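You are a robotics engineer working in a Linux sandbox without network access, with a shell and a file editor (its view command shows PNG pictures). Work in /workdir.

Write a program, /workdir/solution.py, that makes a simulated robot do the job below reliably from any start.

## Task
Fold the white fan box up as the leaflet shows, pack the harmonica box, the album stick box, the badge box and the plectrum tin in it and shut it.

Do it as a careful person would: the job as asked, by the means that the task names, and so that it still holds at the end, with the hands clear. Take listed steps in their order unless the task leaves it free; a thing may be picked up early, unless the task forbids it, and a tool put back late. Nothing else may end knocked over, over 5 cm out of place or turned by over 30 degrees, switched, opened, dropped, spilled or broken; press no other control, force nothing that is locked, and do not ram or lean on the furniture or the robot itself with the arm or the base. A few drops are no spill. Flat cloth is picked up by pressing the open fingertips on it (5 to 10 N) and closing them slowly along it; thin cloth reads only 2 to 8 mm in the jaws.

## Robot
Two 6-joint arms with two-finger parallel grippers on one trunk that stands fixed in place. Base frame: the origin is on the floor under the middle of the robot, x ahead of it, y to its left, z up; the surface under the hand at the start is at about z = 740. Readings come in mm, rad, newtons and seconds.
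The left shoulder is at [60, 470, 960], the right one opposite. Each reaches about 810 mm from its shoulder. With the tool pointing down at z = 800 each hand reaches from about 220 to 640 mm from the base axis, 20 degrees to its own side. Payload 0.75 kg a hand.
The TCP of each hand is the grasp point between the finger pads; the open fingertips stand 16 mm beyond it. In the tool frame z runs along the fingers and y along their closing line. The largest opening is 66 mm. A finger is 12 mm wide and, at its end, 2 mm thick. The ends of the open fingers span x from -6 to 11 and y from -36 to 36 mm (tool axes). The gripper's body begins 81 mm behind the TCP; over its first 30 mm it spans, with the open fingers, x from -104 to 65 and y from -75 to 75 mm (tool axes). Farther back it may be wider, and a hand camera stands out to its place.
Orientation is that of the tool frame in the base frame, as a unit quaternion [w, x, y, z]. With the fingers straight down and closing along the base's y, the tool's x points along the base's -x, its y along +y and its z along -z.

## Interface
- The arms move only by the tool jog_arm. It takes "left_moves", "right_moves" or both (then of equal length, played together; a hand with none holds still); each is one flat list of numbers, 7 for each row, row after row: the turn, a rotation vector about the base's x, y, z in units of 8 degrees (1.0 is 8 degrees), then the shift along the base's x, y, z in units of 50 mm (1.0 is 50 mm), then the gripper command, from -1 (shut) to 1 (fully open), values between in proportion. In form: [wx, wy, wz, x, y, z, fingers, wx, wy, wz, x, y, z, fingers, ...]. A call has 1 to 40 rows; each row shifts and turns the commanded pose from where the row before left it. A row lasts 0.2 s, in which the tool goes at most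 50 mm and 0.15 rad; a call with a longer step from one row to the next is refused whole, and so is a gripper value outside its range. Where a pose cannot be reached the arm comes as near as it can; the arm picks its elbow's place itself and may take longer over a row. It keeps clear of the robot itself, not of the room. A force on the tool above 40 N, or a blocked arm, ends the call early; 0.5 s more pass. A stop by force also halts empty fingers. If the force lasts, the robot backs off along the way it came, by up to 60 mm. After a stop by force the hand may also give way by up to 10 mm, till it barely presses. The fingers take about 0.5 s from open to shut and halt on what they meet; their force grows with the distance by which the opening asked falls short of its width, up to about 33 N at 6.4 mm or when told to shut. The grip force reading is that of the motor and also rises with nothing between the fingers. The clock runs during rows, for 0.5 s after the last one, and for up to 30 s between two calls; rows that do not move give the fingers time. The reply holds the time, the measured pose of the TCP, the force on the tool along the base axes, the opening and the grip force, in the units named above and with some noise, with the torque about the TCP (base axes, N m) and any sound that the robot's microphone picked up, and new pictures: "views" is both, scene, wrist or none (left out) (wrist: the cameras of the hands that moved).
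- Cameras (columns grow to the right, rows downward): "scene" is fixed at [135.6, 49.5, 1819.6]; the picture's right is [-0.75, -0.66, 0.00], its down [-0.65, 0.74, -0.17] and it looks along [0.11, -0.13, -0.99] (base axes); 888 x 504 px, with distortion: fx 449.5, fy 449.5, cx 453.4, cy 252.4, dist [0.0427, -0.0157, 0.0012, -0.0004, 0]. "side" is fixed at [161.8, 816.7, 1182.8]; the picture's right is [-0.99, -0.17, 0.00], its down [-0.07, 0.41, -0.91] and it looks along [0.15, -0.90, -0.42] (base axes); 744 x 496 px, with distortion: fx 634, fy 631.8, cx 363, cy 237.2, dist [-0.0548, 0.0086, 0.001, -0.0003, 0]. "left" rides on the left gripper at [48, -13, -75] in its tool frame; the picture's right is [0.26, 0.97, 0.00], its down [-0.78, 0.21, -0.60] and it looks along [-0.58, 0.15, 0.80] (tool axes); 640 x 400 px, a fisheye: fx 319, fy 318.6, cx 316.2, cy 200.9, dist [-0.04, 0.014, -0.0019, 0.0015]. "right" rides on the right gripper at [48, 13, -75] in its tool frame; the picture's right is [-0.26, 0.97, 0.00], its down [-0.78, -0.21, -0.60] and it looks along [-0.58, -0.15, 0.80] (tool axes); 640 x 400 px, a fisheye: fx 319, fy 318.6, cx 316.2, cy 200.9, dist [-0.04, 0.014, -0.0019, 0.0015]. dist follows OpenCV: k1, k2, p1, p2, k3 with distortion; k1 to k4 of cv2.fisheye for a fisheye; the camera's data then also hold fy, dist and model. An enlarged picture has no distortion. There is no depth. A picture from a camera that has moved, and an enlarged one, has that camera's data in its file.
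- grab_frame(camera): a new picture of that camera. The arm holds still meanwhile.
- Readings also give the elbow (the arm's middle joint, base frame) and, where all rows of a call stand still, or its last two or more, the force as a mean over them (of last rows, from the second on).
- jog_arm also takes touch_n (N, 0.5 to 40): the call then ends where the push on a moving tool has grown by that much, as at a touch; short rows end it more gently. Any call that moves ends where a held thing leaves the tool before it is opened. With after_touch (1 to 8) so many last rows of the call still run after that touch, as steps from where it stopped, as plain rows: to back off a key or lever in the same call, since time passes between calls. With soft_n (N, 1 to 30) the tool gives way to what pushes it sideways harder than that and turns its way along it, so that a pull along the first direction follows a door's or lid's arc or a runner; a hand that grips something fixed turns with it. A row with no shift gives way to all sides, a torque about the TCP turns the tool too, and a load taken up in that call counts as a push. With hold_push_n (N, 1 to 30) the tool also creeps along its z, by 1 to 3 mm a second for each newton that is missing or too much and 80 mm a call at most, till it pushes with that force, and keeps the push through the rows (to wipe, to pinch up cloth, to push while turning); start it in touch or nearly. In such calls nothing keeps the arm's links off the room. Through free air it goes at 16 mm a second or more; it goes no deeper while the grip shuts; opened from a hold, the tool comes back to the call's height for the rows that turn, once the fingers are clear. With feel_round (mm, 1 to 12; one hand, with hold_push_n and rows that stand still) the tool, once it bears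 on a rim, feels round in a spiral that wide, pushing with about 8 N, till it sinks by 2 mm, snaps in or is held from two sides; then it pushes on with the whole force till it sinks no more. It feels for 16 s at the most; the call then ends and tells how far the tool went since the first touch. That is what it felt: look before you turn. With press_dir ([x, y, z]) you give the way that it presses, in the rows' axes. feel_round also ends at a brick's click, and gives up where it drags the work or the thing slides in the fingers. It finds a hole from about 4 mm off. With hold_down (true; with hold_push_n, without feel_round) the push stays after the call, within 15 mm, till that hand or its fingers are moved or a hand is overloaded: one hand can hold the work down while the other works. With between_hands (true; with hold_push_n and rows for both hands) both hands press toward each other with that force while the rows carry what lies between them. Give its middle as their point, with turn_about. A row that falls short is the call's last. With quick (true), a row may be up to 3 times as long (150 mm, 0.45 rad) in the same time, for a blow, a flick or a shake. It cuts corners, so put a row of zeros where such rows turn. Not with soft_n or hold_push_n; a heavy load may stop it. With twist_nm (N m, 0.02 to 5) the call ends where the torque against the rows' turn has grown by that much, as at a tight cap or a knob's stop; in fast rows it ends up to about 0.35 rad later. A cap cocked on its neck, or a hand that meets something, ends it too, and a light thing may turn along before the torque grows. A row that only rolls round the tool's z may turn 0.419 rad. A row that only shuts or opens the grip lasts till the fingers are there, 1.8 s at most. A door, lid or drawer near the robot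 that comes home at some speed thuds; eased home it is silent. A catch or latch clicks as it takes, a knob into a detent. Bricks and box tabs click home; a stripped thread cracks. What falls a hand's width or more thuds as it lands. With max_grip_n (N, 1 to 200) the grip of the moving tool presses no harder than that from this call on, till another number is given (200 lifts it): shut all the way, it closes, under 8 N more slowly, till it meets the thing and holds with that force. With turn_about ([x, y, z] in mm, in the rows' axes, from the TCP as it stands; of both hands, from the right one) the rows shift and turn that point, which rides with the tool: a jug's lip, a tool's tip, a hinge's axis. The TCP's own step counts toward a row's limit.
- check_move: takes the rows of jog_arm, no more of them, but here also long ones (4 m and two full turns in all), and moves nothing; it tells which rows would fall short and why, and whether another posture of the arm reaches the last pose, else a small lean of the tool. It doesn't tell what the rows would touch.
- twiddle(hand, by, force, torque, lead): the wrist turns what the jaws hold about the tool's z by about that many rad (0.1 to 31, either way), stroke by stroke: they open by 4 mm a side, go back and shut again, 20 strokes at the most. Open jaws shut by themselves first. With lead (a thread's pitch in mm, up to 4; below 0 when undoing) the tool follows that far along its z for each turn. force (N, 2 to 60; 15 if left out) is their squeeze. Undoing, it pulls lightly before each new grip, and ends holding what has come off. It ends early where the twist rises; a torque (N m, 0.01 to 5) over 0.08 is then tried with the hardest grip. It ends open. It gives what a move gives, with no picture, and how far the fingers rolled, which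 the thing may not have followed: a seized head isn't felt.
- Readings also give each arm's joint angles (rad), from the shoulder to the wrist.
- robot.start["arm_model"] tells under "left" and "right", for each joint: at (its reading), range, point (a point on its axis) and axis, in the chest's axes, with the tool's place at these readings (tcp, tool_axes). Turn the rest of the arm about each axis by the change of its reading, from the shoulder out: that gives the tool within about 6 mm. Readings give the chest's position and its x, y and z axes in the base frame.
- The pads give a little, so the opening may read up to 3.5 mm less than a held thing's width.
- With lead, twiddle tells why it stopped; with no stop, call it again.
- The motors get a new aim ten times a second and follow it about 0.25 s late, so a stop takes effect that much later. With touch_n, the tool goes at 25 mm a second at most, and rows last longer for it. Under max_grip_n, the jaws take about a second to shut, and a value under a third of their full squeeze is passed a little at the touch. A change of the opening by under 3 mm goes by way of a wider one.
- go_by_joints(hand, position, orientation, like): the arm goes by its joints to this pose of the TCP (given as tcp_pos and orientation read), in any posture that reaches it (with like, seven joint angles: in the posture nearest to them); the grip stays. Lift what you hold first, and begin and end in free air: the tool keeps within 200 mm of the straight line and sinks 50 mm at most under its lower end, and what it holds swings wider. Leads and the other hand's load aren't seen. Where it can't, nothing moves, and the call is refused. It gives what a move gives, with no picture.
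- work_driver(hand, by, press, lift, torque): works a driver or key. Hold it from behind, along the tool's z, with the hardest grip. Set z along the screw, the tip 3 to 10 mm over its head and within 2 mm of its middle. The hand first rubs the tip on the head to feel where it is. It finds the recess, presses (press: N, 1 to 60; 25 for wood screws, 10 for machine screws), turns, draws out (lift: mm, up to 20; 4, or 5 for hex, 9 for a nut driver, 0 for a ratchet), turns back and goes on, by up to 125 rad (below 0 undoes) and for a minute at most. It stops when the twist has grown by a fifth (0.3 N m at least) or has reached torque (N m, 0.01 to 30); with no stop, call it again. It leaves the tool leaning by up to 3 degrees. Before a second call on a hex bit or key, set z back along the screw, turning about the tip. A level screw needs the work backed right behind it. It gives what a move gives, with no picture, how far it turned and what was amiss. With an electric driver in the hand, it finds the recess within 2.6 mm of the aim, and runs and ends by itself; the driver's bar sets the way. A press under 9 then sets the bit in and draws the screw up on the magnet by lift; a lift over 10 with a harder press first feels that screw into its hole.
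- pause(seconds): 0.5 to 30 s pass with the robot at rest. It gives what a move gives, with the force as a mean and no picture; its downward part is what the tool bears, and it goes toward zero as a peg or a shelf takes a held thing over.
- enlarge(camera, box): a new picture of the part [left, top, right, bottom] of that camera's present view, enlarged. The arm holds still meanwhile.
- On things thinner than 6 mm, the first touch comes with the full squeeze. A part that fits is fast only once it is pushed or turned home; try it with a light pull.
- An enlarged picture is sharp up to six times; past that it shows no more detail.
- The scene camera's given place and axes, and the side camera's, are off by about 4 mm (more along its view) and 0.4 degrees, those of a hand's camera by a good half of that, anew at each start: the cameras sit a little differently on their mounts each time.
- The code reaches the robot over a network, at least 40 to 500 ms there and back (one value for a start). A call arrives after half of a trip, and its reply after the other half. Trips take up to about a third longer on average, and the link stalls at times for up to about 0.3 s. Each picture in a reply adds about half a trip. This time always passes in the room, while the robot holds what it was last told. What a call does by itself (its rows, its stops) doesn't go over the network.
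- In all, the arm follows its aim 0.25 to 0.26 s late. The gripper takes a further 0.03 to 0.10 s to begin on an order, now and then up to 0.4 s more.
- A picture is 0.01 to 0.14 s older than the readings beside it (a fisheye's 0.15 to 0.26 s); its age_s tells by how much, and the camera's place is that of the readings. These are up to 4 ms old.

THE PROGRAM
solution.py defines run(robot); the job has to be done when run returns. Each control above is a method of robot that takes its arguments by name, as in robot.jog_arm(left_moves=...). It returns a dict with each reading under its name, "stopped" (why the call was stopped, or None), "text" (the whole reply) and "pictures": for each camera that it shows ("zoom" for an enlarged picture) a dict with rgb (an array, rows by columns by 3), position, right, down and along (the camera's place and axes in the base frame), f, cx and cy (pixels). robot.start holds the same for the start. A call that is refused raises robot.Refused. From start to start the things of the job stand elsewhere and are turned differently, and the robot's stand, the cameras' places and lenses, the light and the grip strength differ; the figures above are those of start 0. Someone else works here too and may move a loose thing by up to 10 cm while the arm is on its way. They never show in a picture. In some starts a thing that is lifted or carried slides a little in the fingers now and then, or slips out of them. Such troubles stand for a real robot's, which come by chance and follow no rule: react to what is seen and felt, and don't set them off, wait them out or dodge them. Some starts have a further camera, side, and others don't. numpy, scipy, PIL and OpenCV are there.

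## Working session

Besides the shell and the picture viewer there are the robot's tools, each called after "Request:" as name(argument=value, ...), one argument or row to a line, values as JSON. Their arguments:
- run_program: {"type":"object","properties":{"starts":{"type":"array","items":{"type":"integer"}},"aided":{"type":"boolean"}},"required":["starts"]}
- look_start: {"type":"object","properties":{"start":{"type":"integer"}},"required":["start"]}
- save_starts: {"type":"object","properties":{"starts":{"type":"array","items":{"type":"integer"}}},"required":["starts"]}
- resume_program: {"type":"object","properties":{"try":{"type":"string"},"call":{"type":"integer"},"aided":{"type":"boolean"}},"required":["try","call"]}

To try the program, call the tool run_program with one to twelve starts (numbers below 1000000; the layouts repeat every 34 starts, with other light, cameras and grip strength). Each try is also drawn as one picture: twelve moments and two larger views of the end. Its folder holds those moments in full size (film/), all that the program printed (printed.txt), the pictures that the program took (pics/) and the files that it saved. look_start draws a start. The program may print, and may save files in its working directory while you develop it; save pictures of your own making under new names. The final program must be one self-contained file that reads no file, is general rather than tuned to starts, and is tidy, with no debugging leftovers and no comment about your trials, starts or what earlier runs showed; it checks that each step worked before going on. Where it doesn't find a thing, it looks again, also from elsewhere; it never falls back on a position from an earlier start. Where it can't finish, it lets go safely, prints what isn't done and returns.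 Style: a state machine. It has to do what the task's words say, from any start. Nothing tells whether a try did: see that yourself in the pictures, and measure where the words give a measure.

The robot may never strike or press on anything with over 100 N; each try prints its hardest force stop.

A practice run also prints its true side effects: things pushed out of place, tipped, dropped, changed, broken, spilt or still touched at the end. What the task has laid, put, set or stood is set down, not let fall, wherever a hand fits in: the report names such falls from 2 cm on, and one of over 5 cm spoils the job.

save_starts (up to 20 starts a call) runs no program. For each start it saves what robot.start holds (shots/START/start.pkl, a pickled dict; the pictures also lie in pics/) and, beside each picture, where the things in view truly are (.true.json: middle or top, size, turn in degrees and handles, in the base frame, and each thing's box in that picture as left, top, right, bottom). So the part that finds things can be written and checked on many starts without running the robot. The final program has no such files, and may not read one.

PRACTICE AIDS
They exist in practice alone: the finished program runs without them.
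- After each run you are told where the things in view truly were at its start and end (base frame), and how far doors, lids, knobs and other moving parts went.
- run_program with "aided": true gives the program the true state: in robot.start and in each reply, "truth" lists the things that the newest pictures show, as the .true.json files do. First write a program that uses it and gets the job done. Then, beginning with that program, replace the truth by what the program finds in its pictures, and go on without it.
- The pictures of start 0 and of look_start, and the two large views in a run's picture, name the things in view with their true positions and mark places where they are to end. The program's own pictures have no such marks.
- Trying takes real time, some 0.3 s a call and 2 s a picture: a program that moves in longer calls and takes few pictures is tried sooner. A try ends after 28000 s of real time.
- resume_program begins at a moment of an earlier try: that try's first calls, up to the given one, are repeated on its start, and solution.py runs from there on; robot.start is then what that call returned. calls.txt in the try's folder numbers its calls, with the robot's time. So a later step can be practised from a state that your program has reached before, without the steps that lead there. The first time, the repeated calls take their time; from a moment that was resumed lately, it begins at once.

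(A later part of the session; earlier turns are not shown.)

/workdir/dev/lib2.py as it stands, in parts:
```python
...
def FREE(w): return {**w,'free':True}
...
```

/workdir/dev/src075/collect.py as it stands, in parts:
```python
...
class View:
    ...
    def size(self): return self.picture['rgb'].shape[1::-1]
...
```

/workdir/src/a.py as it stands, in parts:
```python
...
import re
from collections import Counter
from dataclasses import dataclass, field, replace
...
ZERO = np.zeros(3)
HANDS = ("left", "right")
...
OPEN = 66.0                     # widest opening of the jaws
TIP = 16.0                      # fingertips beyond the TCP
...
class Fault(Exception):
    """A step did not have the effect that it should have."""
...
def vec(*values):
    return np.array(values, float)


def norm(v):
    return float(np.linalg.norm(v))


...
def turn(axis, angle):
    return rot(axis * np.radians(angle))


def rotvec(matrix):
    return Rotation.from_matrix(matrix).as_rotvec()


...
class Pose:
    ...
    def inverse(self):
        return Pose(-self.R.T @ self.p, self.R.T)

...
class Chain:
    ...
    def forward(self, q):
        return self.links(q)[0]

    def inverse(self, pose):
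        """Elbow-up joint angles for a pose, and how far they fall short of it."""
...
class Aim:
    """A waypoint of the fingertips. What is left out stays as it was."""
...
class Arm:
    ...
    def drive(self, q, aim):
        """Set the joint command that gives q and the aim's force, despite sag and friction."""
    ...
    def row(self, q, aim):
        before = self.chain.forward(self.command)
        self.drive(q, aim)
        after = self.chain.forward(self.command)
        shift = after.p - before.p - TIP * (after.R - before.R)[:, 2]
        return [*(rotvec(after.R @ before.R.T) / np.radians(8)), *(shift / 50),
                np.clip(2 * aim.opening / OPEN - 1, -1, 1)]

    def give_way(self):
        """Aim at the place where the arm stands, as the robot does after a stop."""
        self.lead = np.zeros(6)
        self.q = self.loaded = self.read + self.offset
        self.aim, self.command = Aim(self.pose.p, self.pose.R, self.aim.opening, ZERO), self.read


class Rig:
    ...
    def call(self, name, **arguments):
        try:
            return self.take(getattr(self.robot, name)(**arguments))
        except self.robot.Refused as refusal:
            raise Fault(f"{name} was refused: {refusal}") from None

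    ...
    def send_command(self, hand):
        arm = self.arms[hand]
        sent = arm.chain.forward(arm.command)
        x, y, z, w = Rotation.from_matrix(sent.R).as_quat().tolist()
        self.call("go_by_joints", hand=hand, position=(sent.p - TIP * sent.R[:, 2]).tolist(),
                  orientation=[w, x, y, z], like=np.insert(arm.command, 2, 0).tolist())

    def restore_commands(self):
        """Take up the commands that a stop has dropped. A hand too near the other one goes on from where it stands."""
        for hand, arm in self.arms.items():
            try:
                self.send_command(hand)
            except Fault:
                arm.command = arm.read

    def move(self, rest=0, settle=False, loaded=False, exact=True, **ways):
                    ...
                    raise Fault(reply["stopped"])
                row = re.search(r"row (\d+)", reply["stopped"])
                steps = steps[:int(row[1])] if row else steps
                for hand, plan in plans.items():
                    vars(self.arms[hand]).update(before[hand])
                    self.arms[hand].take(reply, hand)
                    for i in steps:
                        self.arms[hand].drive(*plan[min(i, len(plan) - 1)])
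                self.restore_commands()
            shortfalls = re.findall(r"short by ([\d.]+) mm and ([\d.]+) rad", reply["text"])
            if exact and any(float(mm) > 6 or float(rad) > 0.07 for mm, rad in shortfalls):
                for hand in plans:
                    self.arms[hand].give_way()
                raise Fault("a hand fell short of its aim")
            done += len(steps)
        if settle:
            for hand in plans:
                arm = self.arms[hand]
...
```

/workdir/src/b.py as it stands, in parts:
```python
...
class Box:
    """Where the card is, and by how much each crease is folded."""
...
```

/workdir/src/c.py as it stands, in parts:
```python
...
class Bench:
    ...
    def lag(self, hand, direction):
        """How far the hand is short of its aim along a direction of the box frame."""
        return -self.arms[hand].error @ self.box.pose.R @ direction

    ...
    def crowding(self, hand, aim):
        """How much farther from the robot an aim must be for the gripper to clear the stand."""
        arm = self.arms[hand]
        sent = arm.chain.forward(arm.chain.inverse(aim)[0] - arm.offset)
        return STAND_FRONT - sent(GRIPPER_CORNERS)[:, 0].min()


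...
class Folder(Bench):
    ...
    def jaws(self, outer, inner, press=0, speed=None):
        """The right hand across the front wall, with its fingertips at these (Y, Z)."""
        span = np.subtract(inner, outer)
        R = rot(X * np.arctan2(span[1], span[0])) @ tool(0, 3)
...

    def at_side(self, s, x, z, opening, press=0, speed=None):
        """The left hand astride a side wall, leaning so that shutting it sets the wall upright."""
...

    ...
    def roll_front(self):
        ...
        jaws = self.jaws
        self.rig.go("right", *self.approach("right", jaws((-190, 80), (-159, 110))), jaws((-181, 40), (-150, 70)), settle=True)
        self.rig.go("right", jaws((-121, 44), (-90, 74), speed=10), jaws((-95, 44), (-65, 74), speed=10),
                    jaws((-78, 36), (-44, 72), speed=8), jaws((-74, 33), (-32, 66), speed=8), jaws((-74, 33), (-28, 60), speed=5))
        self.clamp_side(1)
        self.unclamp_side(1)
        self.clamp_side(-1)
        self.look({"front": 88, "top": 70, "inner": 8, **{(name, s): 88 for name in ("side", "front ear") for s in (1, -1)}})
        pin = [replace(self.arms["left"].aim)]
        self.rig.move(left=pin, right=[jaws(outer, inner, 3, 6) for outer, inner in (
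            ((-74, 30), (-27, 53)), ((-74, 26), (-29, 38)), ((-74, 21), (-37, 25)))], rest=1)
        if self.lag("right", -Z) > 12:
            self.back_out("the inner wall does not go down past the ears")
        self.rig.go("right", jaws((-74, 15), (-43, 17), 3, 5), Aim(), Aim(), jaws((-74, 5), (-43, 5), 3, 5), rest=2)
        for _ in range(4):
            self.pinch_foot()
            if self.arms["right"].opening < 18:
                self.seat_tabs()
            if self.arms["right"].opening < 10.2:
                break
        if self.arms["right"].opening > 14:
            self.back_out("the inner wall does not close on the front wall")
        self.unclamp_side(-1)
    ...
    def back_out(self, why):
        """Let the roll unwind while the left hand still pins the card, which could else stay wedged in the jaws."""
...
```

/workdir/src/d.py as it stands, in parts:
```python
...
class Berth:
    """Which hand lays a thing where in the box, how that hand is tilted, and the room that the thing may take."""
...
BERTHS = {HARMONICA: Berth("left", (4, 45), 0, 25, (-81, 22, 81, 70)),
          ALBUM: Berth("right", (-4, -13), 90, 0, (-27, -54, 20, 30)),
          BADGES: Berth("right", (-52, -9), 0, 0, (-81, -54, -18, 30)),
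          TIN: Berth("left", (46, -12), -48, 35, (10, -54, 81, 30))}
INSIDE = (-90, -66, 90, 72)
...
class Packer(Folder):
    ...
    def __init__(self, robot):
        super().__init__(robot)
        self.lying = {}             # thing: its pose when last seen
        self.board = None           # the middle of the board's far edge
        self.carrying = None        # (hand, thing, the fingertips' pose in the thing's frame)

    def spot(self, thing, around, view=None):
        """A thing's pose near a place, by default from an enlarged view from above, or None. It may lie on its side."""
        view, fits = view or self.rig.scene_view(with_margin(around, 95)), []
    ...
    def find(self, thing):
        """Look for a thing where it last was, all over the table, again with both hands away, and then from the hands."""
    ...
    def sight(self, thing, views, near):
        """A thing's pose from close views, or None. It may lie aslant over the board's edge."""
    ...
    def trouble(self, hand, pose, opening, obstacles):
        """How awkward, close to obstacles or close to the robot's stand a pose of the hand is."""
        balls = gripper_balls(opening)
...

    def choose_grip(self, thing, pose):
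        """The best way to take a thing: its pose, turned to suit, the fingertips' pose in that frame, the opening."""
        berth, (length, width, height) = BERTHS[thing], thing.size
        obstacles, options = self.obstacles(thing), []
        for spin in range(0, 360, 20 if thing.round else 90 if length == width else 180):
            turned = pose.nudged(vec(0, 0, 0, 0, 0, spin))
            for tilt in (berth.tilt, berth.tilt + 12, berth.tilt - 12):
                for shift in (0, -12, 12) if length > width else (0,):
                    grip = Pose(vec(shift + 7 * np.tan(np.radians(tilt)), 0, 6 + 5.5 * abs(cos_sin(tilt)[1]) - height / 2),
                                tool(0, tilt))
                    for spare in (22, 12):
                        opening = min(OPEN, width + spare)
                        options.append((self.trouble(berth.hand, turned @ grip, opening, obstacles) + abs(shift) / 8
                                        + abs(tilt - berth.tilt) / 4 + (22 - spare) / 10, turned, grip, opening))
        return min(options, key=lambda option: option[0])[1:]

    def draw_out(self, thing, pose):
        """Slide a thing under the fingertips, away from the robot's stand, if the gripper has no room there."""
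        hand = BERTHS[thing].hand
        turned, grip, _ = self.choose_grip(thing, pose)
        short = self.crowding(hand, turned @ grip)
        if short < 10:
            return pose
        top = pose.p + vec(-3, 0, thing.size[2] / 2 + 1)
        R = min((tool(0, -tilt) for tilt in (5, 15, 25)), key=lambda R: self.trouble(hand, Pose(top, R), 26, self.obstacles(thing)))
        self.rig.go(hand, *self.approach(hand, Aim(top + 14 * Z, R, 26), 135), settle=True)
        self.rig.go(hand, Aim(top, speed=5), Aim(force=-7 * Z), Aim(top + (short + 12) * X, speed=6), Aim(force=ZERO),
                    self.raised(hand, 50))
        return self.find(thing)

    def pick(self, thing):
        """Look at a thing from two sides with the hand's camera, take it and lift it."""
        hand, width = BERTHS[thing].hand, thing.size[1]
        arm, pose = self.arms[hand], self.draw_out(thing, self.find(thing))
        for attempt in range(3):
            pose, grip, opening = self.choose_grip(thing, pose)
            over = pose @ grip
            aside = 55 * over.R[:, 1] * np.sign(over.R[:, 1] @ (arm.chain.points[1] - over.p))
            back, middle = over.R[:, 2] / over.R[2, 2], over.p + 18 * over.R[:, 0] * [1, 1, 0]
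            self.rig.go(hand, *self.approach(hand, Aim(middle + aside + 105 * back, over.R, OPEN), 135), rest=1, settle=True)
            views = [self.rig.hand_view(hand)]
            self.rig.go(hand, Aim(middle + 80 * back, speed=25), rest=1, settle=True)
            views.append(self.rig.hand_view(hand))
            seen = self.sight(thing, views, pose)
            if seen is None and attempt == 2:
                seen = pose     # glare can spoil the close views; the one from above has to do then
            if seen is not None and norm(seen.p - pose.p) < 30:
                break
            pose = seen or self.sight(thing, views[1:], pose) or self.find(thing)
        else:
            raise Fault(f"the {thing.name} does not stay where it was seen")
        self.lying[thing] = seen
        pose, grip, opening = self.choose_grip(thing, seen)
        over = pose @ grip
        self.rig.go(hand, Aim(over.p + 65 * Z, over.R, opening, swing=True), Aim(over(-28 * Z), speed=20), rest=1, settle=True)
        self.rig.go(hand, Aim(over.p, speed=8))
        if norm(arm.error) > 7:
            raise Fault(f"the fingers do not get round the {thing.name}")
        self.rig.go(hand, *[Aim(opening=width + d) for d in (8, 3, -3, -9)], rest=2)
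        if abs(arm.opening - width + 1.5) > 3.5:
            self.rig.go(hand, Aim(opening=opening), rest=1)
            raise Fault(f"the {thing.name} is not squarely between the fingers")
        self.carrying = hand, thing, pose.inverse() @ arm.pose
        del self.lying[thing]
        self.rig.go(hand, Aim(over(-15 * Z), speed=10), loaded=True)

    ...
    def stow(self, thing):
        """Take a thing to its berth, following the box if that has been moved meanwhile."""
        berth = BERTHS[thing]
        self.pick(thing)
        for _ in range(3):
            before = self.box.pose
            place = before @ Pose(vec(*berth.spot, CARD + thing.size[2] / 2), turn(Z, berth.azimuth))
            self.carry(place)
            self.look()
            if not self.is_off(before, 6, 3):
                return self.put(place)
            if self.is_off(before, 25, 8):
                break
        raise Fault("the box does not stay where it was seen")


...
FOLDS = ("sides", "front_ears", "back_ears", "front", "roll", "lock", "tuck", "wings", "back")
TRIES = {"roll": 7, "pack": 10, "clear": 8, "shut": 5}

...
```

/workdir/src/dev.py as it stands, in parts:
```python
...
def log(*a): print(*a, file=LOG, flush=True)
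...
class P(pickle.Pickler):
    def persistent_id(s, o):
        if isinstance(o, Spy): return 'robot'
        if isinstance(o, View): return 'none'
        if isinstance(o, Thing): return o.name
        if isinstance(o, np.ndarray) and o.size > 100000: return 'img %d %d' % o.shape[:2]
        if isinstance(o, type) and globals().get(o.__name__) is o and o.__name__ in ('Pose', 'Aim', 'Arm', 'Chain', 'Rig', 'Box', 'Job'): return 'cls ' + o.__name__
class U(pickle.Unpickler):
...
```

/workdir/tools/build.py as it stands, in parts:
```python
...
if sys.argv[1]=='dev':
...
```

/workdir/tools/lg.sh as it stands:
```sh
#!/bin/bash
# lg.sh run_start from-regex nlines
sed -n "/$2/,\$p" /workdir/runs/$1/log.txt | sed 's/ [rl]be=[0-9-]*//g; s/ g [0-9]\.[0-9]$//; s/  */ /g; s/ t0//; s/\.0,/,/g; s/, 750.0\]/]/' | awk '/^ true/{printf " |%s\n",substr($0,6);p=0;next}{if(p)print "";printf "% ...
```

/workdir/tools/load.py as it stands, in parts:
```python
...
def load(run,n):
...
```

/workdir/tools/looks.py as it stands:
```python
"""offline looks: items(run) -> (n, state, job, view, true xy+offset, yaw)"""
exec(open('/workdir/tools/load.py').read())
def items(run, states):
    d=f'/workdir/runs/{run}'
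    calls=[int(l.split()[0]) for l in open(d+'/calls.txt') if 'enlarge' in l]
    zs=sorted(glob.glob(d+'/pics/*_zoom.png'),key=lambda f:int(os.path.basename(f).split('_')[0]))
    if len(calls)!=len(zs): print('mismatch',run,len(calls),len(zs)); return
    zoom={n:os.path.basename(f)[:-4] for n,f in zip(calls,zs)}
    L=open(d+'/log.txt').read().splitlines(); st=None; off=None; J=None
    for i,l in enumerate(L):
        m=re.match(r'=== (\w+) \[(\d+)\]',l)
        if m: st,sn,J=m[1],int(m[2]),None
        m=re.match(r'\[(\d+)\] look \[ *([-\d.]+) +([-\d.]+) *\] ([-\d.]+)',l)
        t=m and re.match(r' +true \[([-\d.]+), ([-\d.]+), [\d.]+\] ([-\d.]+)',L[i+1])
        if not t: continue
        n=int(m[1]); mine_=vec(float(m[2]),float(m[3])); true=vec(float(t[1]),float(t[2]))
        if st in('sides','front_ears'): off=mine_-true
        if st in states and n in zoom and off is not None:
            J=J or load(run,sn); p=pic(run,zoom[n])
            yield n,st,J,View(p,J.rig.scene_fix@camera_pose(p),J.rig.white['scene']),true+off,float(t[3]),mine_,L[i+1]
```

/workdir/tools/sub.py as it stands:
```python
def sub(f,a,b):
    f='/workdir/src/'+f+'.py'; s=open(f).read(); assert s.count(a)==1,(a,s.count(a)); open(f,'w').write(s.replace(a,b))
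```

```bash
cd /workdir; for f in runs/07[357]_*/log.txt; do echo "$f rolls $(grep -c '=== roll' $f) refused $(grep -c REFUSED $f) g $(grep -m1 'pinch_foot' $f | sed 's/.* w /w /') maxg $(grep -o ' g [0-9.]*' $f | awk '{if($2>m)m=$2}END{print m}')"; done | sed 's/runs\///; s/\/log.txt//'; for f in runs/06[1-9]_*/log.txt runs/07*/log.txt; do grep -A6 'STOP.*force on the tool' $f | grep -E 'recover:|back_off' | sed "s|^|$(echo $f | cut -d/ -f2) |" | cut -c1-140; done | head -30
```

```text
073_start34 rolls 1 refused 0 g w 8.6 g 16.9 maxg 33.0
073_start36 rolls 3 refused 2 g w 15.4 g 20.8 maxg 22.2
073_start37 rolls 1 refused 0 g w 8.6 g 11.6 maxg 23.9
073_start38 rolls 1 refused 0 g w 8.7 g 9.3 maxg 33.1
073_start41 rolls 1 refused 0 g w 8.7 g 9.2 maxg 26.4
073_start43 rolls 1 refused 0 g w 8.5 g 10.1 maxg 33.0
073_start45 rolls 2 refused 1 g w 8.5 g 13.8 maxg 33.1
073_start48 rolls 1 refused 0 g w 12.1 g 14.5 maxg 21.3
073_start49 rolls 3 refused 0 g w 13.4 g 15.4 maxg 20.2
073_start50 rolls 1 refused 0 g w 8.7 g 9.9 maxg 33.5
073_start60 rolls 1 refused 0 g w 9.9 g 10.4 maxg 21.9
073_start67 rolls 4 refused 3 g w 8.5 g 12.6 maxg 33.4
075_start10 rolls 1 refused 0 g w 8.3 g 26.5 maxg 32.1
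075_start16 rolls 1 refused 0 g w 8.7 g 9.6 maxg 24.2
075_start17 rolls 1 refused 0 g w 9.6 g 13.2 maxg 33.5
075_start28 rolls 1 refused 0 g w 8.7 g 14.1 maxg 31.4
075_start29 rolls 1 refused 0 g w 8.5 g 10.9 maxg 33.3
075_start36 rolls 1 refused 2 g w 9.3 g 21.3 maxg 22.9
075_start41 rolls 1 refused 0 g w 8.3 g 23.0 maxg 26.2
075_start44 rolls 1 refused 0 g w 9.7 g 14.9 maxg 29.1
075_start45 rolls 1 refused 1 g w 8.6 g 15.0 maxg 33.2
075_start49 rolls 1 refused 1 g w 10.0 g 12.7 maxg 20.4
075_start50 rolls 1 refused 0 g w 9.0 g 12.5 maxg 33.7
075_start67 rolls 1 refused 0 g w 8.6 g 16.2 maxg 33.0
077_start36 rolls 7 refused 6 g w 13.2 g 15.0 maxg 22.5
077_start67 rolls 1 refused 0 g w 8.5 g 10.7 maxg 33.2
077_start69 rolls 1 refused 0 g w 18.6 g 14.5 maxg 20.2
077_start73 rolls 1 refused 0 g w 8.8 g 9.8 maxg 33.5
077_start74 rolls 1 refused 0 g w 8.6 g 12.6 maxg 33.6
077_start81 rolls 1 refused 0 g w 8.6 g 15.3 maxg 33.2
077_start86 rolls 1 refused 0 g w 8.5 g 11.3 maxg 33.1
077_start88 rolls 1 refused 0 g w 11.4 g 20.4 maxg 32.1
077_start89 rolls 1 refused 1 g w 8.1 g 24.9 maxg 33.0
077_start90 rolls 1 refused 0 g w 8.5 g 9.8 maxg 33.4
077_start92 rolls 1 refused 0 g w 8.3 g 23.6 maxg 32.2
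077_start93 rolls 1 refused 0 g w 8.6 g 24.0 maxg 33.1
062_start30 [183] 410s recover:1548 l [-85.4  35.2  39.7] err [ 1.1 -6.3 10.6] F [ 2.  -2.7 -2. ] w 30.6 g 0.0
062_start30 [186] 417s recover:1548 r [ 13.3 -41.4  89.2] err [1.7 6.  7.2] F [ 2.1  2.1 -1.3] w 59.6 g 0.0
072_start17 [195] 338s recover:1579 l [-82.1  33.8  43.1] err [ 3.4 -6.6 13.9] F [ 2.  -2.3 -1.4] w 29.8 g 0.0
072_start17 [198] 344s recover:1579 r [ 16.6 -46.7  86.4] err [3.5 4.2 8.9] F [ 3.2  2.9 -1.4] w 57.6 g 0.0
077_start36 [304] 599s back_off:1649 l [-85.1  33.3  43.7] err [-0.5 -6.8 13.8] F [ 2.3 -3.8 -1.9] w 29.7 g 0.1
077_start36 [307] 605s back_off:1649 r [ 19.1 -54.9  92.9] err [5.1 2.6 8.1] F [ 3.1  1.5 -2.3] w 56.7 g 0.2
077_start36 [349] 685s back_off:1649 l [-85.2  34.1  41.3] err [ 1.5 -5.8 11.4] F [ 2.8 -4.  -2.1] w 30.5 g 0.2
077_start36 [352] 692s back_off:1649 r [ 18.6 -56.1  93.4] err [4.7 1.8 9.6] F [ 3.4  2.5 -1.2] w 55.9 g 0.1
```

```bash
cd /workdir; cat > /tmp/o2.py <<'E'
exec(open('/workdir/tools/load.py').read())
J=load('077_start36',199); JOB=J
J.box=Box(Pose(vec(403.7,-89.6,749),turn(Z,1.7)),J.box.angles)
for h,aim in (('left',J.at_side(-1,84,6,16,12)),('right',J.jaws((-74,15),(-43,17),3,5))):
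    arm=J.arms[h]; q=arm.chain.inverse(aim)[0]
    rd=arm.chain.forward(q-arm.offset).p
    arm.q=arm.loaded=q; arm.lead=np.zeros(6); arm.drive(q,replace(aim,force=ZERO)); print(h,'free',arm.chain.forward(arm.command).p-rd, 'trim',np.degrees(arm.trim), 'off',np.degrees(arm.offset))
    arm.drive(q,aim); print(h,'loaded',arm.chain.forward(arm.command).p-rd)
E
python3 /tmp/o2.py; tools/lg.sh 075_start36 '=== roll' 24 135
```

```text
left free [ 3.7 -5.7 15. ] trim [0. 0. 0. 0. 0. 0.] off [ 0.9 -0.   0.  -1.6 -1.4 -2.5]
left loaded [ -5.2   8.8 -14.4]
right free [ 5.   4.8 11.3] trim [0. 0. 0. 0. 0. 0.] off [-0.5 -0.  -0.   1.   0.1  3.1]
right loaded [-1.1 -0.9  0.2]
=== roll [157] 284s
[158] 290s roll_front:1081 r [ 5.3 -166.1 54.6] err [-0.7 -0.6 -0.4] F [-1.1 -0.1 0.9] w 42.9
[159] 294s roll_front:1082 r [ 8.7 -48.3 51.5] err [2.7 2.7 5. ] F [-0.6 -1.6 2.2] w 54.0
[160] 299s clamp_side:1065 l [107.9 26.4 22.6] err [-1.2 -1.6 2.4] F [-4.4 4.6 1.4] w 56.3
[161] 302s clamp_side:1067 l [93.7 30.8 9.8] err [1.9 2.8 1.7] F [ 6.5 -4.3 7.7] w 14.7
[162] 306s unclamp_side:1071 l [101.9 25.6 89.1] err [-2. -2.4 -3.9] F [ 0.7 -2.2 -1.6] w 62.3
[163] 310s clamp_side:1065 l [-112.2 26.2 19.2] err [-3.2 -1.8 -1. ] F [ 1. -1.3 1.1] w 55.7
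[164] 313s clamp_side:1067 l [-96.9 29.1 9.2] err [-5.2 1.1 1.2] F [-5.4 6.3 15. ] w 15.1
[165] look [400.3 -86.5] 1.8 s-=91 s+=87 fe+=87 fe-=88 be+=47 be-=48 front=91 top=67 inner=6 145/0.71 137/0.64 cpu 0.4 | [400, -87, 752
 STOP stopped in row 7 (right hand): the held thing left the tool; the commanded pose is now the measured one []
REFUSED go_by_joints it found no way there; nothing moved
[167] 318s roll_front:1089 l [-93.1 21.5 10.2] err [-5.1 0.7 2.1] F [-1. 2.9 1.2] w 16.1
[167] 318s roll_front:1089 r [ 9. -54.2 25.6] err [3. 1.3 2.6] F [-0.9 -1.8 6.8] w 36.5
 STOP stopped in row 3 (right hand): the held thing left the tool; the commanded pose is now the measured one []
REFUSED go_by_joints it found no way there; nothing moved
[170] 322s roll_front:1093 r [ 5.3 -55.9 5.5] err [-0.7 2.6 0.5] F [-1. -0.7 3.5] w 31.6
[171] 326s pinch_foot:1123 r [ 4.1 -66.3 4.6] err [-1.9 2.2 -0.4] F [ 2.2 3.3 -0.6] w 9.3 g 21.3
 heard: click, click
[172] 331s seat_tabs:1131 r [ -2.6 -71.8 4.1] err [ -8.6 -4.3 -13.9] F [1.6 1.3 8.3] w 9.2
[173] 335s unclamp_side:1071 l [-100.6 23.6 106.3] err [ 3.4 -4.4 13.3] F [-0.1 0.3 -1.4] w 62.0
[174] 336s retire:889 l [-99.7 23.3 143.6] err [ 4.2 -4.7 13.6] F [-0.6 -0.2 -1.5] w 62.0
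[176] 342s free_front:1152 r [ 4.7 -65.8 88.9] err [-1.3 1.7 -1.1] F [-0.9 0. -1.6] w 60.1
[177] 343s retire:889 r [ 3.5 -66.3 128.7] err [-2.5 1.2 -1.3] F [ 0.5 -0.3 -1.2] w 60.1
[179] look [400.8 -83.8] 1.7 s-=89 s+=89 fe+=90 fe-=89 be+=48 be-=45 front=93 top=89 inner=89 253/0.61 252/0.62 210/0.57 167/0.50 cpu 0
```

```bash
cd /workdir; python3 - <<'E'
import glob,re
for f in sorted(glob.glob('runs/07[357]_*/log.txt')+glob.glob('runs/064_*/log.txt')):
    t=open(f).read()
    for part in t.split('=== roll')[1:]:
        part=part.split('\n=== ')[0]
        L=[l for l in part.splitlines() if re.search(r'roll_front:\d+ r',l)]
        if len(L)<3: continue
        z=[float(re.search(r'err \[(.*?)\]',l)[1].split()[2]) for l in L]
        fl=re.search(r'FAULT (.{0,30})',part)
        if z[1]>6 or fl: print(f[5:-8],z[1:], fl and fl[1], 'REF' if 'REFUSED' in part else '')
E
```

```text
064_start17 [4.9, 1.0, -3.5] the box is not to be seen 
073_start36 [4.1, 2.4, 9.4] go_by_joints was refused: it f REF
073_start36 [5.3, 0.0, 7.0] go_by_joints was refused: it f REF
073_start36 [7.2, 0.5, 0.6] None 
073_start45 [5.1, 3.5, 10.5] go_by_joints was refused: it f REF
073_start45 [6.4, 1.6, 1.3] None 
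073_start49 [5.0, 1.3, -0.2] the front wall has sprung open 
073_start67 [5.0, 3.6, 10.6] go_by_joints was refused: it f REF
073_start67 [3.7, -0.8, 6.2] go_by_joints was refused: it f REF
073_start67 [4.7, 0.1, 7.1] go_by_joints was refused: it f REF
077_start36 [3.4, 0.4, -0.3] the front wall has sprung open REF
077_start36 [2.2, 4.2, -2.1] the inner wall does not close  REF
077_start36 [3.7, 2.9, -1.8] the inner wall does not close  REF
077_start36 [20.1, 0.0] stopped in row 5 (right hand): 
077_start36 [20.0, 0.0] stopped in row 5 (right hand): 
077_start36 [4.0, -1.6, -2.5] the inner wall does not close  REF
```

```bash
cd /workdir
cat > /tmp/e3.py <<'E'
exec(open('tools/sub.py').read())
sub('a','''        self.aim, self.command = Aim(self.pose.p, self.pose.R, self.aim.opening, ZERO), self.read
''','''        self.drive(self.q, Aim(self.pose.p, self.pose.R, self.aim.opening, ZERO))
''')
sub('a','''        return [*(rotvec(after.R @ before.R.T) / np.radians(8)), *(shift / 50),
                np.clip(2 * aim.opening / OPEN - 1, -1, 1)]
''','''        return vec(*(rotvec(after.R @ before.R.T) / np.radians(8)), *(shift / 50),
                   np.clip(2 * aim.opening / OPEN - 1, -1, 1))
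''')
sub('a','''        self.call("go_by_joints", hand=hand, position=(sent.p - TIP * sent.R[:, 2]).tolist(),
                  orientation=[w, x, y, z], like=np.insert(arm.command, 2, 0).tolist())

    def restore_commands(self):
        """Take up the commands that a stop has dropped. A hand too near the other one goes on from where it stands."""
        for hand, arm in self.arms.items():
            try:
                self.send_command(hand)
            except Fault:
                arm.command = arm.read
''','''        return self.call("go_by_joints", hand=hand, position=(sent.p - TIP * sent.R[:, 2]).tolist(),
                         orientation=[w, x, y, z], like=np.insert(arm.command, 2, 0).tolist())

    def restore_command(self, hand):
        """Take up the command that a stop has dropped; by a row if the hand is too near the other to go by the joints."""
        try:
            return self.send_command(hand)
        except Fault:
            arm = self.arms[hand]
            q, aim = arm.q, arm.aim
            arm.give_way()
            return self.call("jog_arm", quick=True, **{hand + "_moves": arm.row(q, aim).tolist()})
''')
sub('a','''                self.restore_commands()
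''','''                for _ in range(3):
                    if not any(self.restore_command(hand)["stopped"] for hand in HANDS):
                        break
''')
sub('c','''        pin = [replace(self.arms["left"].aim)]
''','''        if self.lag("right", -Z) > 12:
            self.back_out("the ears prop the inner wall up")
        pin = [replace(self.arms["left"].aim)]
''')
sub('d','"roll": 7,','"roll": 9,')
sub('a','from collections import Counter','from collections import Counter, defaultdict')
sub('d','''        self.carrying = None        # (hand, thing, the fingertips' pose in the thing's frame)
''','''        self.carrying = None        # (hand, thing, the fingertips' pose in the thing's frame)
        self.misses = Counter()     # thing: tries to take it since the last that worked
        self.failed = defaultdict(list)     # thing: the fingertips' poses in those tries
''')
sub('d','''                    for spare in (22, 12):
                        opening = min(OPEN, width + spare)
                        options.append((self.trouble(berth.hand, turned @ grip, opening, obstacles) + abs(shift) / 8
                                        + abs(tilt - berth.tilt) / 4 + (22 - spare) / 10, turned, grip, opening))
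''','''                    over = turned @ grip
                    repeats = sum(norm(over.p - old.p) < 10 and norm(over.R - old.R) < 0.2 for old in self.failed[thing])
                    for spare in (22, 12):
                        opening = min(OPEN, width + spare)
                        cost = abs(shift) / 8 + abs(tilt - berth.tilt) / 4 + (22 - spare) / 10 + 3 * repeats
                        options.append((cost + self.trouble(berth.hand, over, opening, obstacles), turned, grip, opening))
''')
sub('d','''        short = self.crowding(hand, turned @ grip)
        if short < 10:
            return pose
''','''        short = self.crowding(hand, turned @ grip) + 10 * min(self.misses[thing], 3)
        if short < 0:
            return pose
''')
sub('d','Aim(top + (short + 12) * X, speed=6)','Aim(top + (short + 15) * X, speed=6)')
sub('d','''    def pick(self, thing):
        """Look at a thing from two sides with the hand's camera, take it and lift it."""
        hand, width = BERTHS[thing].hand, thing.size[1]
        arm, pose = self.arms[hand], self.draw_out(thing, self.find(thing))
        for attempt in range(3):
            pose, grip, opening = self.choose_grip(thing, pose)
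''','''    def examine(self, thing, pose):
        """A thing's exact pose, from two looks with the camera of the hand that is to take it."""
        hand = BERTHS[thing].hand
        arm = self.arms[hand]
        for attempt in range(3):
            pose, grip, _ = self.choose_grip(thing, pose)
''')
sub('d','''                break
            pose = seen or self.sight(thing, views[1:], pose) or self.find(thing)
        else:
            raise Fault(f"the {thing.name} does not stay where it was seen")
        self.lying[thing] = seen
        pose, grip, opening = self.choose_grip(thing, seen)
        over = pose @ grip
''','''                return seen
            pose = seen or self.sight(thing, views[1:], pose) or self.find(thing)
        raise Fault(f"the {thing.name} does not stay where it was seen")

    def pick(self, thing):
        """Take a thing and lift it."""
        hand = BERTHS[thing].hand
        pose = self.draw_out(thing, self.find(thing))
        self.misses[thing] += 1
        self.lying[thing] = self.examine(thing, pose)
        pose, grip, opening = self.choose_grip(thing, self.lying[thing])
        arm, width, over = self.arms[hand], thing.size[1], pose @ grip
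        self.failed[thing].append(over)
''')
sub('d','''        del self.lying[thing]
''','''        del self.lying[thing], self.misses[thing], self.failed[thing]
''')
sub('dev',"('Pose', 'Aim', 'Arm', 'Chain', 'Rig', 'Box', 'Job')","('Pose', 'Aim', 'Arm', 'Chain', 'Rig', 'Box', 'Job')")
E
python3 /tmp/e3.py && python3 tools/build.py dev && grep -n "width" src/d.py | head -30; grep -E 'tin|FAULT' runs/077_start88/log.txt | cut -c1-150 | tail -12; grep -E 'tin|FAULT' runs/077_start36/log.txt | cut -c1-150 | tail -14
```

```text
['back', 'back_ears', 'calibrate', 'clear', 'front', 'front_ears', 'lock', 'pack', 'plan', 'roll', 'shut', 'sides', 'survey', 'tuck', 'wings']
108:        berth, (length, width, height) = BERTHS[thing], thing.size
110:        for spin in range(0, 360, 20 if thing.round else 90 if length == width else 180):
113:                for shift in (0, -12, 12) if length > width else (0,):
119:                        opening = min(OPEN, width + spare)
166:        arm, width, over = self.arms[hand], thing.size[1], pose @ grip
172:        self.rig.go(hand, *[Aim(opening=width + d) for d in (8, 3, -3, -9)], rest=2)
173:        if abs(arm.opening - width + 1.5) > 3.5:
224:        arm, width = self.arms[hand], thing.size[1]
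227:        self.rig.go(hand, Aim(p, opening=width - 2), Aim(opening=width + 3), Aim(opening=width + 7), Aim(),
   find plectrum tin 18 [505.4 283.5 758.2] yaw 89 tilt [-2.4 -2.3] | true [504.0, 286.0, 758.0] 57.0 0
   find plectrum tin 18 [505.4 283.6 758.2] yaw 1 tilt [-2.5 -2.5] | true [504.0, 286.0, 758.0] 57.0 0
   find plectrum tin 18 [505.5 283.6 758.3] yaw 1 tilt [-2.6 -2.5] | true [504.0, 286.0, 758.0] 57.0 0
   find plectrum tin 18 [505.4 283.6 758.2] yaw -1 tilt [-2.5 -2.5] | true [504.0, 286.0, 758.0] 57.0 0
   sight plectrum tin 18 [506.3 280.  757.7] yaw 79 tilt [-2.5 -3. ] | true [504.0, 286.0, 758.0] 57.0 0
   find plectrum tin 18 [ 458.5 -113.   758.2] yaw 135 tilt [-2.   0.3] | true [457.0, -113.0, 761.0] -69.0 0
FAULT the plectrum tin does not lie where it should
   find plectrum tin 18 [ 458.6 -113.   758.2] yaw 0 tilt [-2.1  0.2] | true [457.0, -113.0, 761.0] -69.0 0
   find plectrum tin 18 [ 458.6 -113.   758.2] yaw -0 tilt [-2.1  0.2] | true [457.0, -113.0, 761.0] -69.0 0
   sight plectrum tin 18 [ 458.6 -113.   758.8] yaw 0 tilt [-5.   5.3] | true [457.0, -113.0, 761.0] -69.0 0
   find plectrum tin 18 [ 457.5 -113.6  758.2] yaw 0 tilt [-2.1  0.3] | true [456.0, -114.0, 761.0] -78.0 0
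   find plectrum tin 18 [ 457.5 -113.7  758.2] yaw 0 tilt [-2.1  0.3] | true [456.0, -114.0, 761.0] -78.0 0
   find plectrum tin 18 [621.6 211.  758.3] yaw -0 tilt [-3.4 -4.3] | true [621.0, 216.0, 758.0] -56.0 0
   find plectrum tin 18 [621.6 210.9 758.3] yaw -0 tilt [-3.4 -4.3] | true [621.0, 216.0, 758.0] -56.0 0
   find plectrum tin 18 [621.6 211.  758.3] yaw -0 tilt [-3.4 -4.3] | true [621.0, 216.0, 758.0] -56.0 0
   find plectrum tin 18 [621.6 211.  758.3] yaw -0 tilt [-3.4 -4.3] | true [621.0, 216.0, 758.0] -56.0 0
   find plectrum tin 18 [621.6 211.  758.3] yaw -0 tilt [-3.4 -4.3] | true [621.0, 216.0, 758.0] -56.0 0
   sight plectrum tin 18 None | true [621.0, 216.0, 758.0] -56.0 0
   sight plectrum tin 18 None | true [621.0, 216.0, 758.0] -56.0 0
   find plectrum tin 18 [621.6 211.  758.3] yaw -0 tilt [-3.4 -4.3] | true [621.0, 216.0, 758.0] -56.0 0
   sight plectrum tin 18 None | true [621.0, 216.0, 758.0] -56.0 0
   sight plectrum tin 18 None | true [621.0, 216.0, 758.0] -56.0 0
   find plectrum tin 18 [621.6 211.  758.3] yaw -0 tilt [-3.4 -4.3] | true [621.0, 216.0, 758.0] -56.0 0
   sight plectrum tin 18 None | true [621.0, 216.0, 758.0] -56.0 0
   find plectrum tin 18 [ 454.5 -114.9  758.2] yaw -0 tilt [-1.6 -0.9] | true [454.0, -114.0, 761.0] -103.0 0
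   find plectrum tin 18 [ 454.5 -114.9  758.2] yaw 45 tilt [-1.6 -0.9] | true [454.0, -114.0, 761.0] -103.0 0
```

```bash
cd /workdir; python3 - <<'E'
exec(open('tools/sub.py').read())
sub('d','Berth("left", (46, -12)','Berth("left", (44, -12)')
E
awk 'length>120{print FILENAME":"FNR": "$0}' src/[a-d].py; python3 - <<'E'
import ast,re
src=''.join(open(f'/workdir/src/{f}.py').read() for f in 'abcd')
t=ast.parse(src); names=set()
for n in ast.walk(t):
    if isinstance(n,(ast.FunctionDef,ast.ClassDef)): names.add(n.name)
    if isinstance(n,ast.Name) and isinstance(n.ctx,ast.Store): names.add(n.id)
    if isinstance(n,ast.Attribute) and isinstance(n.ctx,ast.Store): names.add(n.attr)
    if isinstance(n,ast.alias): names.add(n.asname or n.name)
print([n for n in names if len(re.findall(r'\b'+n+r'\b',src))<2])
for f in ast.walk(t):
    if isinstance(f,ast.FunctionDef):
        st={n.id for n in ast.walk(f) if isinstance(n,ast.Name) and isinstance(n.ctx,ast.Store)}|{a.arg for a in f.args.args}
        ld={n.id for n in ast.walk(f) if isinstance(n,ast.Name) and isinstance(n.ctx,ast.Load)}
        u=st-ld-{'_','self'}
        if u: print(f.name,u)
print(len(re.findall(r'\.torque',src)))
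E
```

```text
src/a.py:317:         """Take up the command that a stop has dropped; by a row if the hand is too near the other to go by the joints."""
src/b.py:112:         return Match(found, (uv + shift[:, None] * normal)[found], normal[found], scale[found], int((seen | found).sum()))
src/b.py:198:         panels["tab", s] = Panel("inner", (0, -178.2), -X, side((33.5, -181.3), (63.8, -181.3), (67, -178.2), (31, -178.2)))
src/b.py:199:         panels["side", s] = Panel("floor", (s * 89, 0), -s * Y, side((89, -68.2), (139.4, -68.2), (139.4, 68.6), (89, 68.6)))
src/b.py:205:             (85, 128.6), (92.2, 130.3), (101, 135.7), (109.7, 145.2), (117.7, 157.3), (127, 175.3), (127, 232), (85, 248)))
src/b.py:255:             t = (CARD / 2 + np.sign(origin[2]) * CARD / 2 - origin[2]) / np.where(abs(way[:, 2]) > 1e-6, way[:, 2], 1e-6)
src/c.py:113:         return all(white_share(self.view, self.box.folded({crease: angle}), {crease: less}) < 0.45 for less in {0, short})
src/c.py:134:         """Slide the card under the holding hand until the box frame, and above all this point of it, lies as at goal."""
src/c.py:146:             self.rig.go(self.holder, Aim(force=5 * along + 0.43 * press), Aim(end.p + lag * along, R, speed=8), Aim(force=press))
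src/c.py:274:                     self.at_side(s, 84, 6, 54), self.at_side(s, 80, 16, 60, speed=8), self.at_side(s, 74, 85, 62, speed=25))
src/c.py:283:         self.rig.go("right", *self.approach("right", jaws((-190, 80), (-159, 110))), jaws((-181, 40), (-150, 70)), settle=True)
src/c.py:285:                     jaws((-78, 36), (-44, 72), speed=8), jaws((-74, 33), (-32, 66), speed=8), jaws((-74, 33), (-28, 60), speed=5))
src/c.py:289:         self.look({"front": 88, "top": 70, "inner": 8, **{(name, s): 88 for name in ("side", "front ear") for s in (1, -1)}})
src/c.py:335:         self.rig.go("right", at(7, 12), at(7, 12), at(30, 12), at(30, 7.5), at(30, 7.5), at(30, 7.5, 20), at(18, 7.5, 22), rest=2)
src/c.py:388:             return self.at(vec(-84.5, 72, 1.5 + dz) + R @ vec(0, 118 + a / 25, 16), R @ tool(-90, 40), opening, speed=speed)
src/c.py:394:         self.rig.go("left", *[at(a, 0) for a in (10, 20, 30, 40, 52, 40, 30, 18)], at(18, 10), at(18, 40), at(18, 40, 80, 25))
src/c.py:438:             return left(72 - 56 * c + 3 * n, 52.5 + 56 * n + 3 * c, lean, opening, speed, -press * (Z + 0.7 * Y) - brace * Y)
src/c.py:448:             return right(74 - 133 * c + 27 * fc + 1.5 * fn, 52.5 + 133 * n + 27 * fn - 1.5 * fc, 10, push * vec(0, -fn, fc))
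src/c.py:452:         self.rig.move(left=[left(300, 8, speed=8), left(255, 8, speed=10), behind(14, 172)], right=[right(-73.5, 48, 4)])
src/c.py:453:         self.rig.go("left", *[behind(a, r) for a, r in ((30, 172), (45, 172), (60, 170), (70, 155), (80, 125), (88, 105))],
src/c.py:454:                     left(78, 100, 62, 0), left(78, 100, 62, 30), left(78, 100, 62, 64), at_back(100, 62), at_back(74, 62), rest=1)
src/c.py:459:             self.rig.move(left=[on_lid(27, 36, brace=4), on_lid(20, 31, brace=4)], right=[on_flap(260, 5), right(-53, 74, force=6 * Y)])
src/d.py:27:     return np.array(fingers + [(48, 0, -85, 22), (0, 55, -112, 25), (0, -55, -112, 25), (0, 0, -112, 30), (-80, 0, -145, 35)])
src/d.py:61:         """Look for a thing where it last was, all over the table, again with both hands away, and then from the hands."""
src/d.py:114:                     grip = Pose(vec(shift + 7 * np.tan(np.radians(tilt)), 0, 6 + 5.5 * abs(cos_sin(tilt)[1]) - height / 2),
src/d.py:117:                     repeats = sum(norm(over.p - old.p) < 10 and norm(over.R - old.R) < 0.2 for old in self.failed[thing])
src/d.py:121:                         options.append((cost + self.trouble(berth.hand, over, opening, obstacles), turned, grip, opening))
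src/d.py:132:         R = min((tool(0, -tilt) for tilt in (5, 15, 25)), key=lambda R: self.trouble(hand, Pose(top, R), 26, self.obstacles(thing)))
src/d.py:147:             self.rig.go(hand, *self.approach(hand, Aim(middle + aside + 105 * back, over.R, OPEN), 135), rest=1, settle=True)
src/d.py:168:         self.rig.go(hand, Aim(over.p + 65 * Z, over.R, opening, swing=True), Aim(over(-28 * Z), speed=20), rest=1, settle=True)
src/d.py:215:         self.rig.go(hand, Aim(pose.p + 55 * Z, pose.R, speed=10), Aim(pose.p + 14 * Z, speed=14), settle=True, loaded=True)
src/d.py:302:     "right": [((-20, -90, 130), tool(0, 0)), ((-50, -130, 100), turn(X, 20) @ tool(-20, 10)), ((30, -130, 110), tool(60, 0)),
src/d.py:307: SPRUNG = {"front": 52, "top": 45, "inner": 25, **{("side", s): 67 for s in SIDES}, **{("front ear", s): 78 for s in SIDES}}
src/d.py:316:     return {"shut": "the box is packed but not shut", "pack": "the box is folded but not fully packed, and not shut"}.get(
src/d.py:369:                     Aim(opening=min(OPEN, max(arm.aim.opening, arm.opening + 14))), Aim(), Aim(away, speed=10), exact=False)
src/d.py:484:             ("wing", -1): near_stand("left", (-127, 205), tool(-90, 17), lambda x: Pose(vec(x, y, BOARD_TOP), np.eye(3))),
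['__call__', '__matmul__']
fit_rig {'place'}
model {'place'}
2
```

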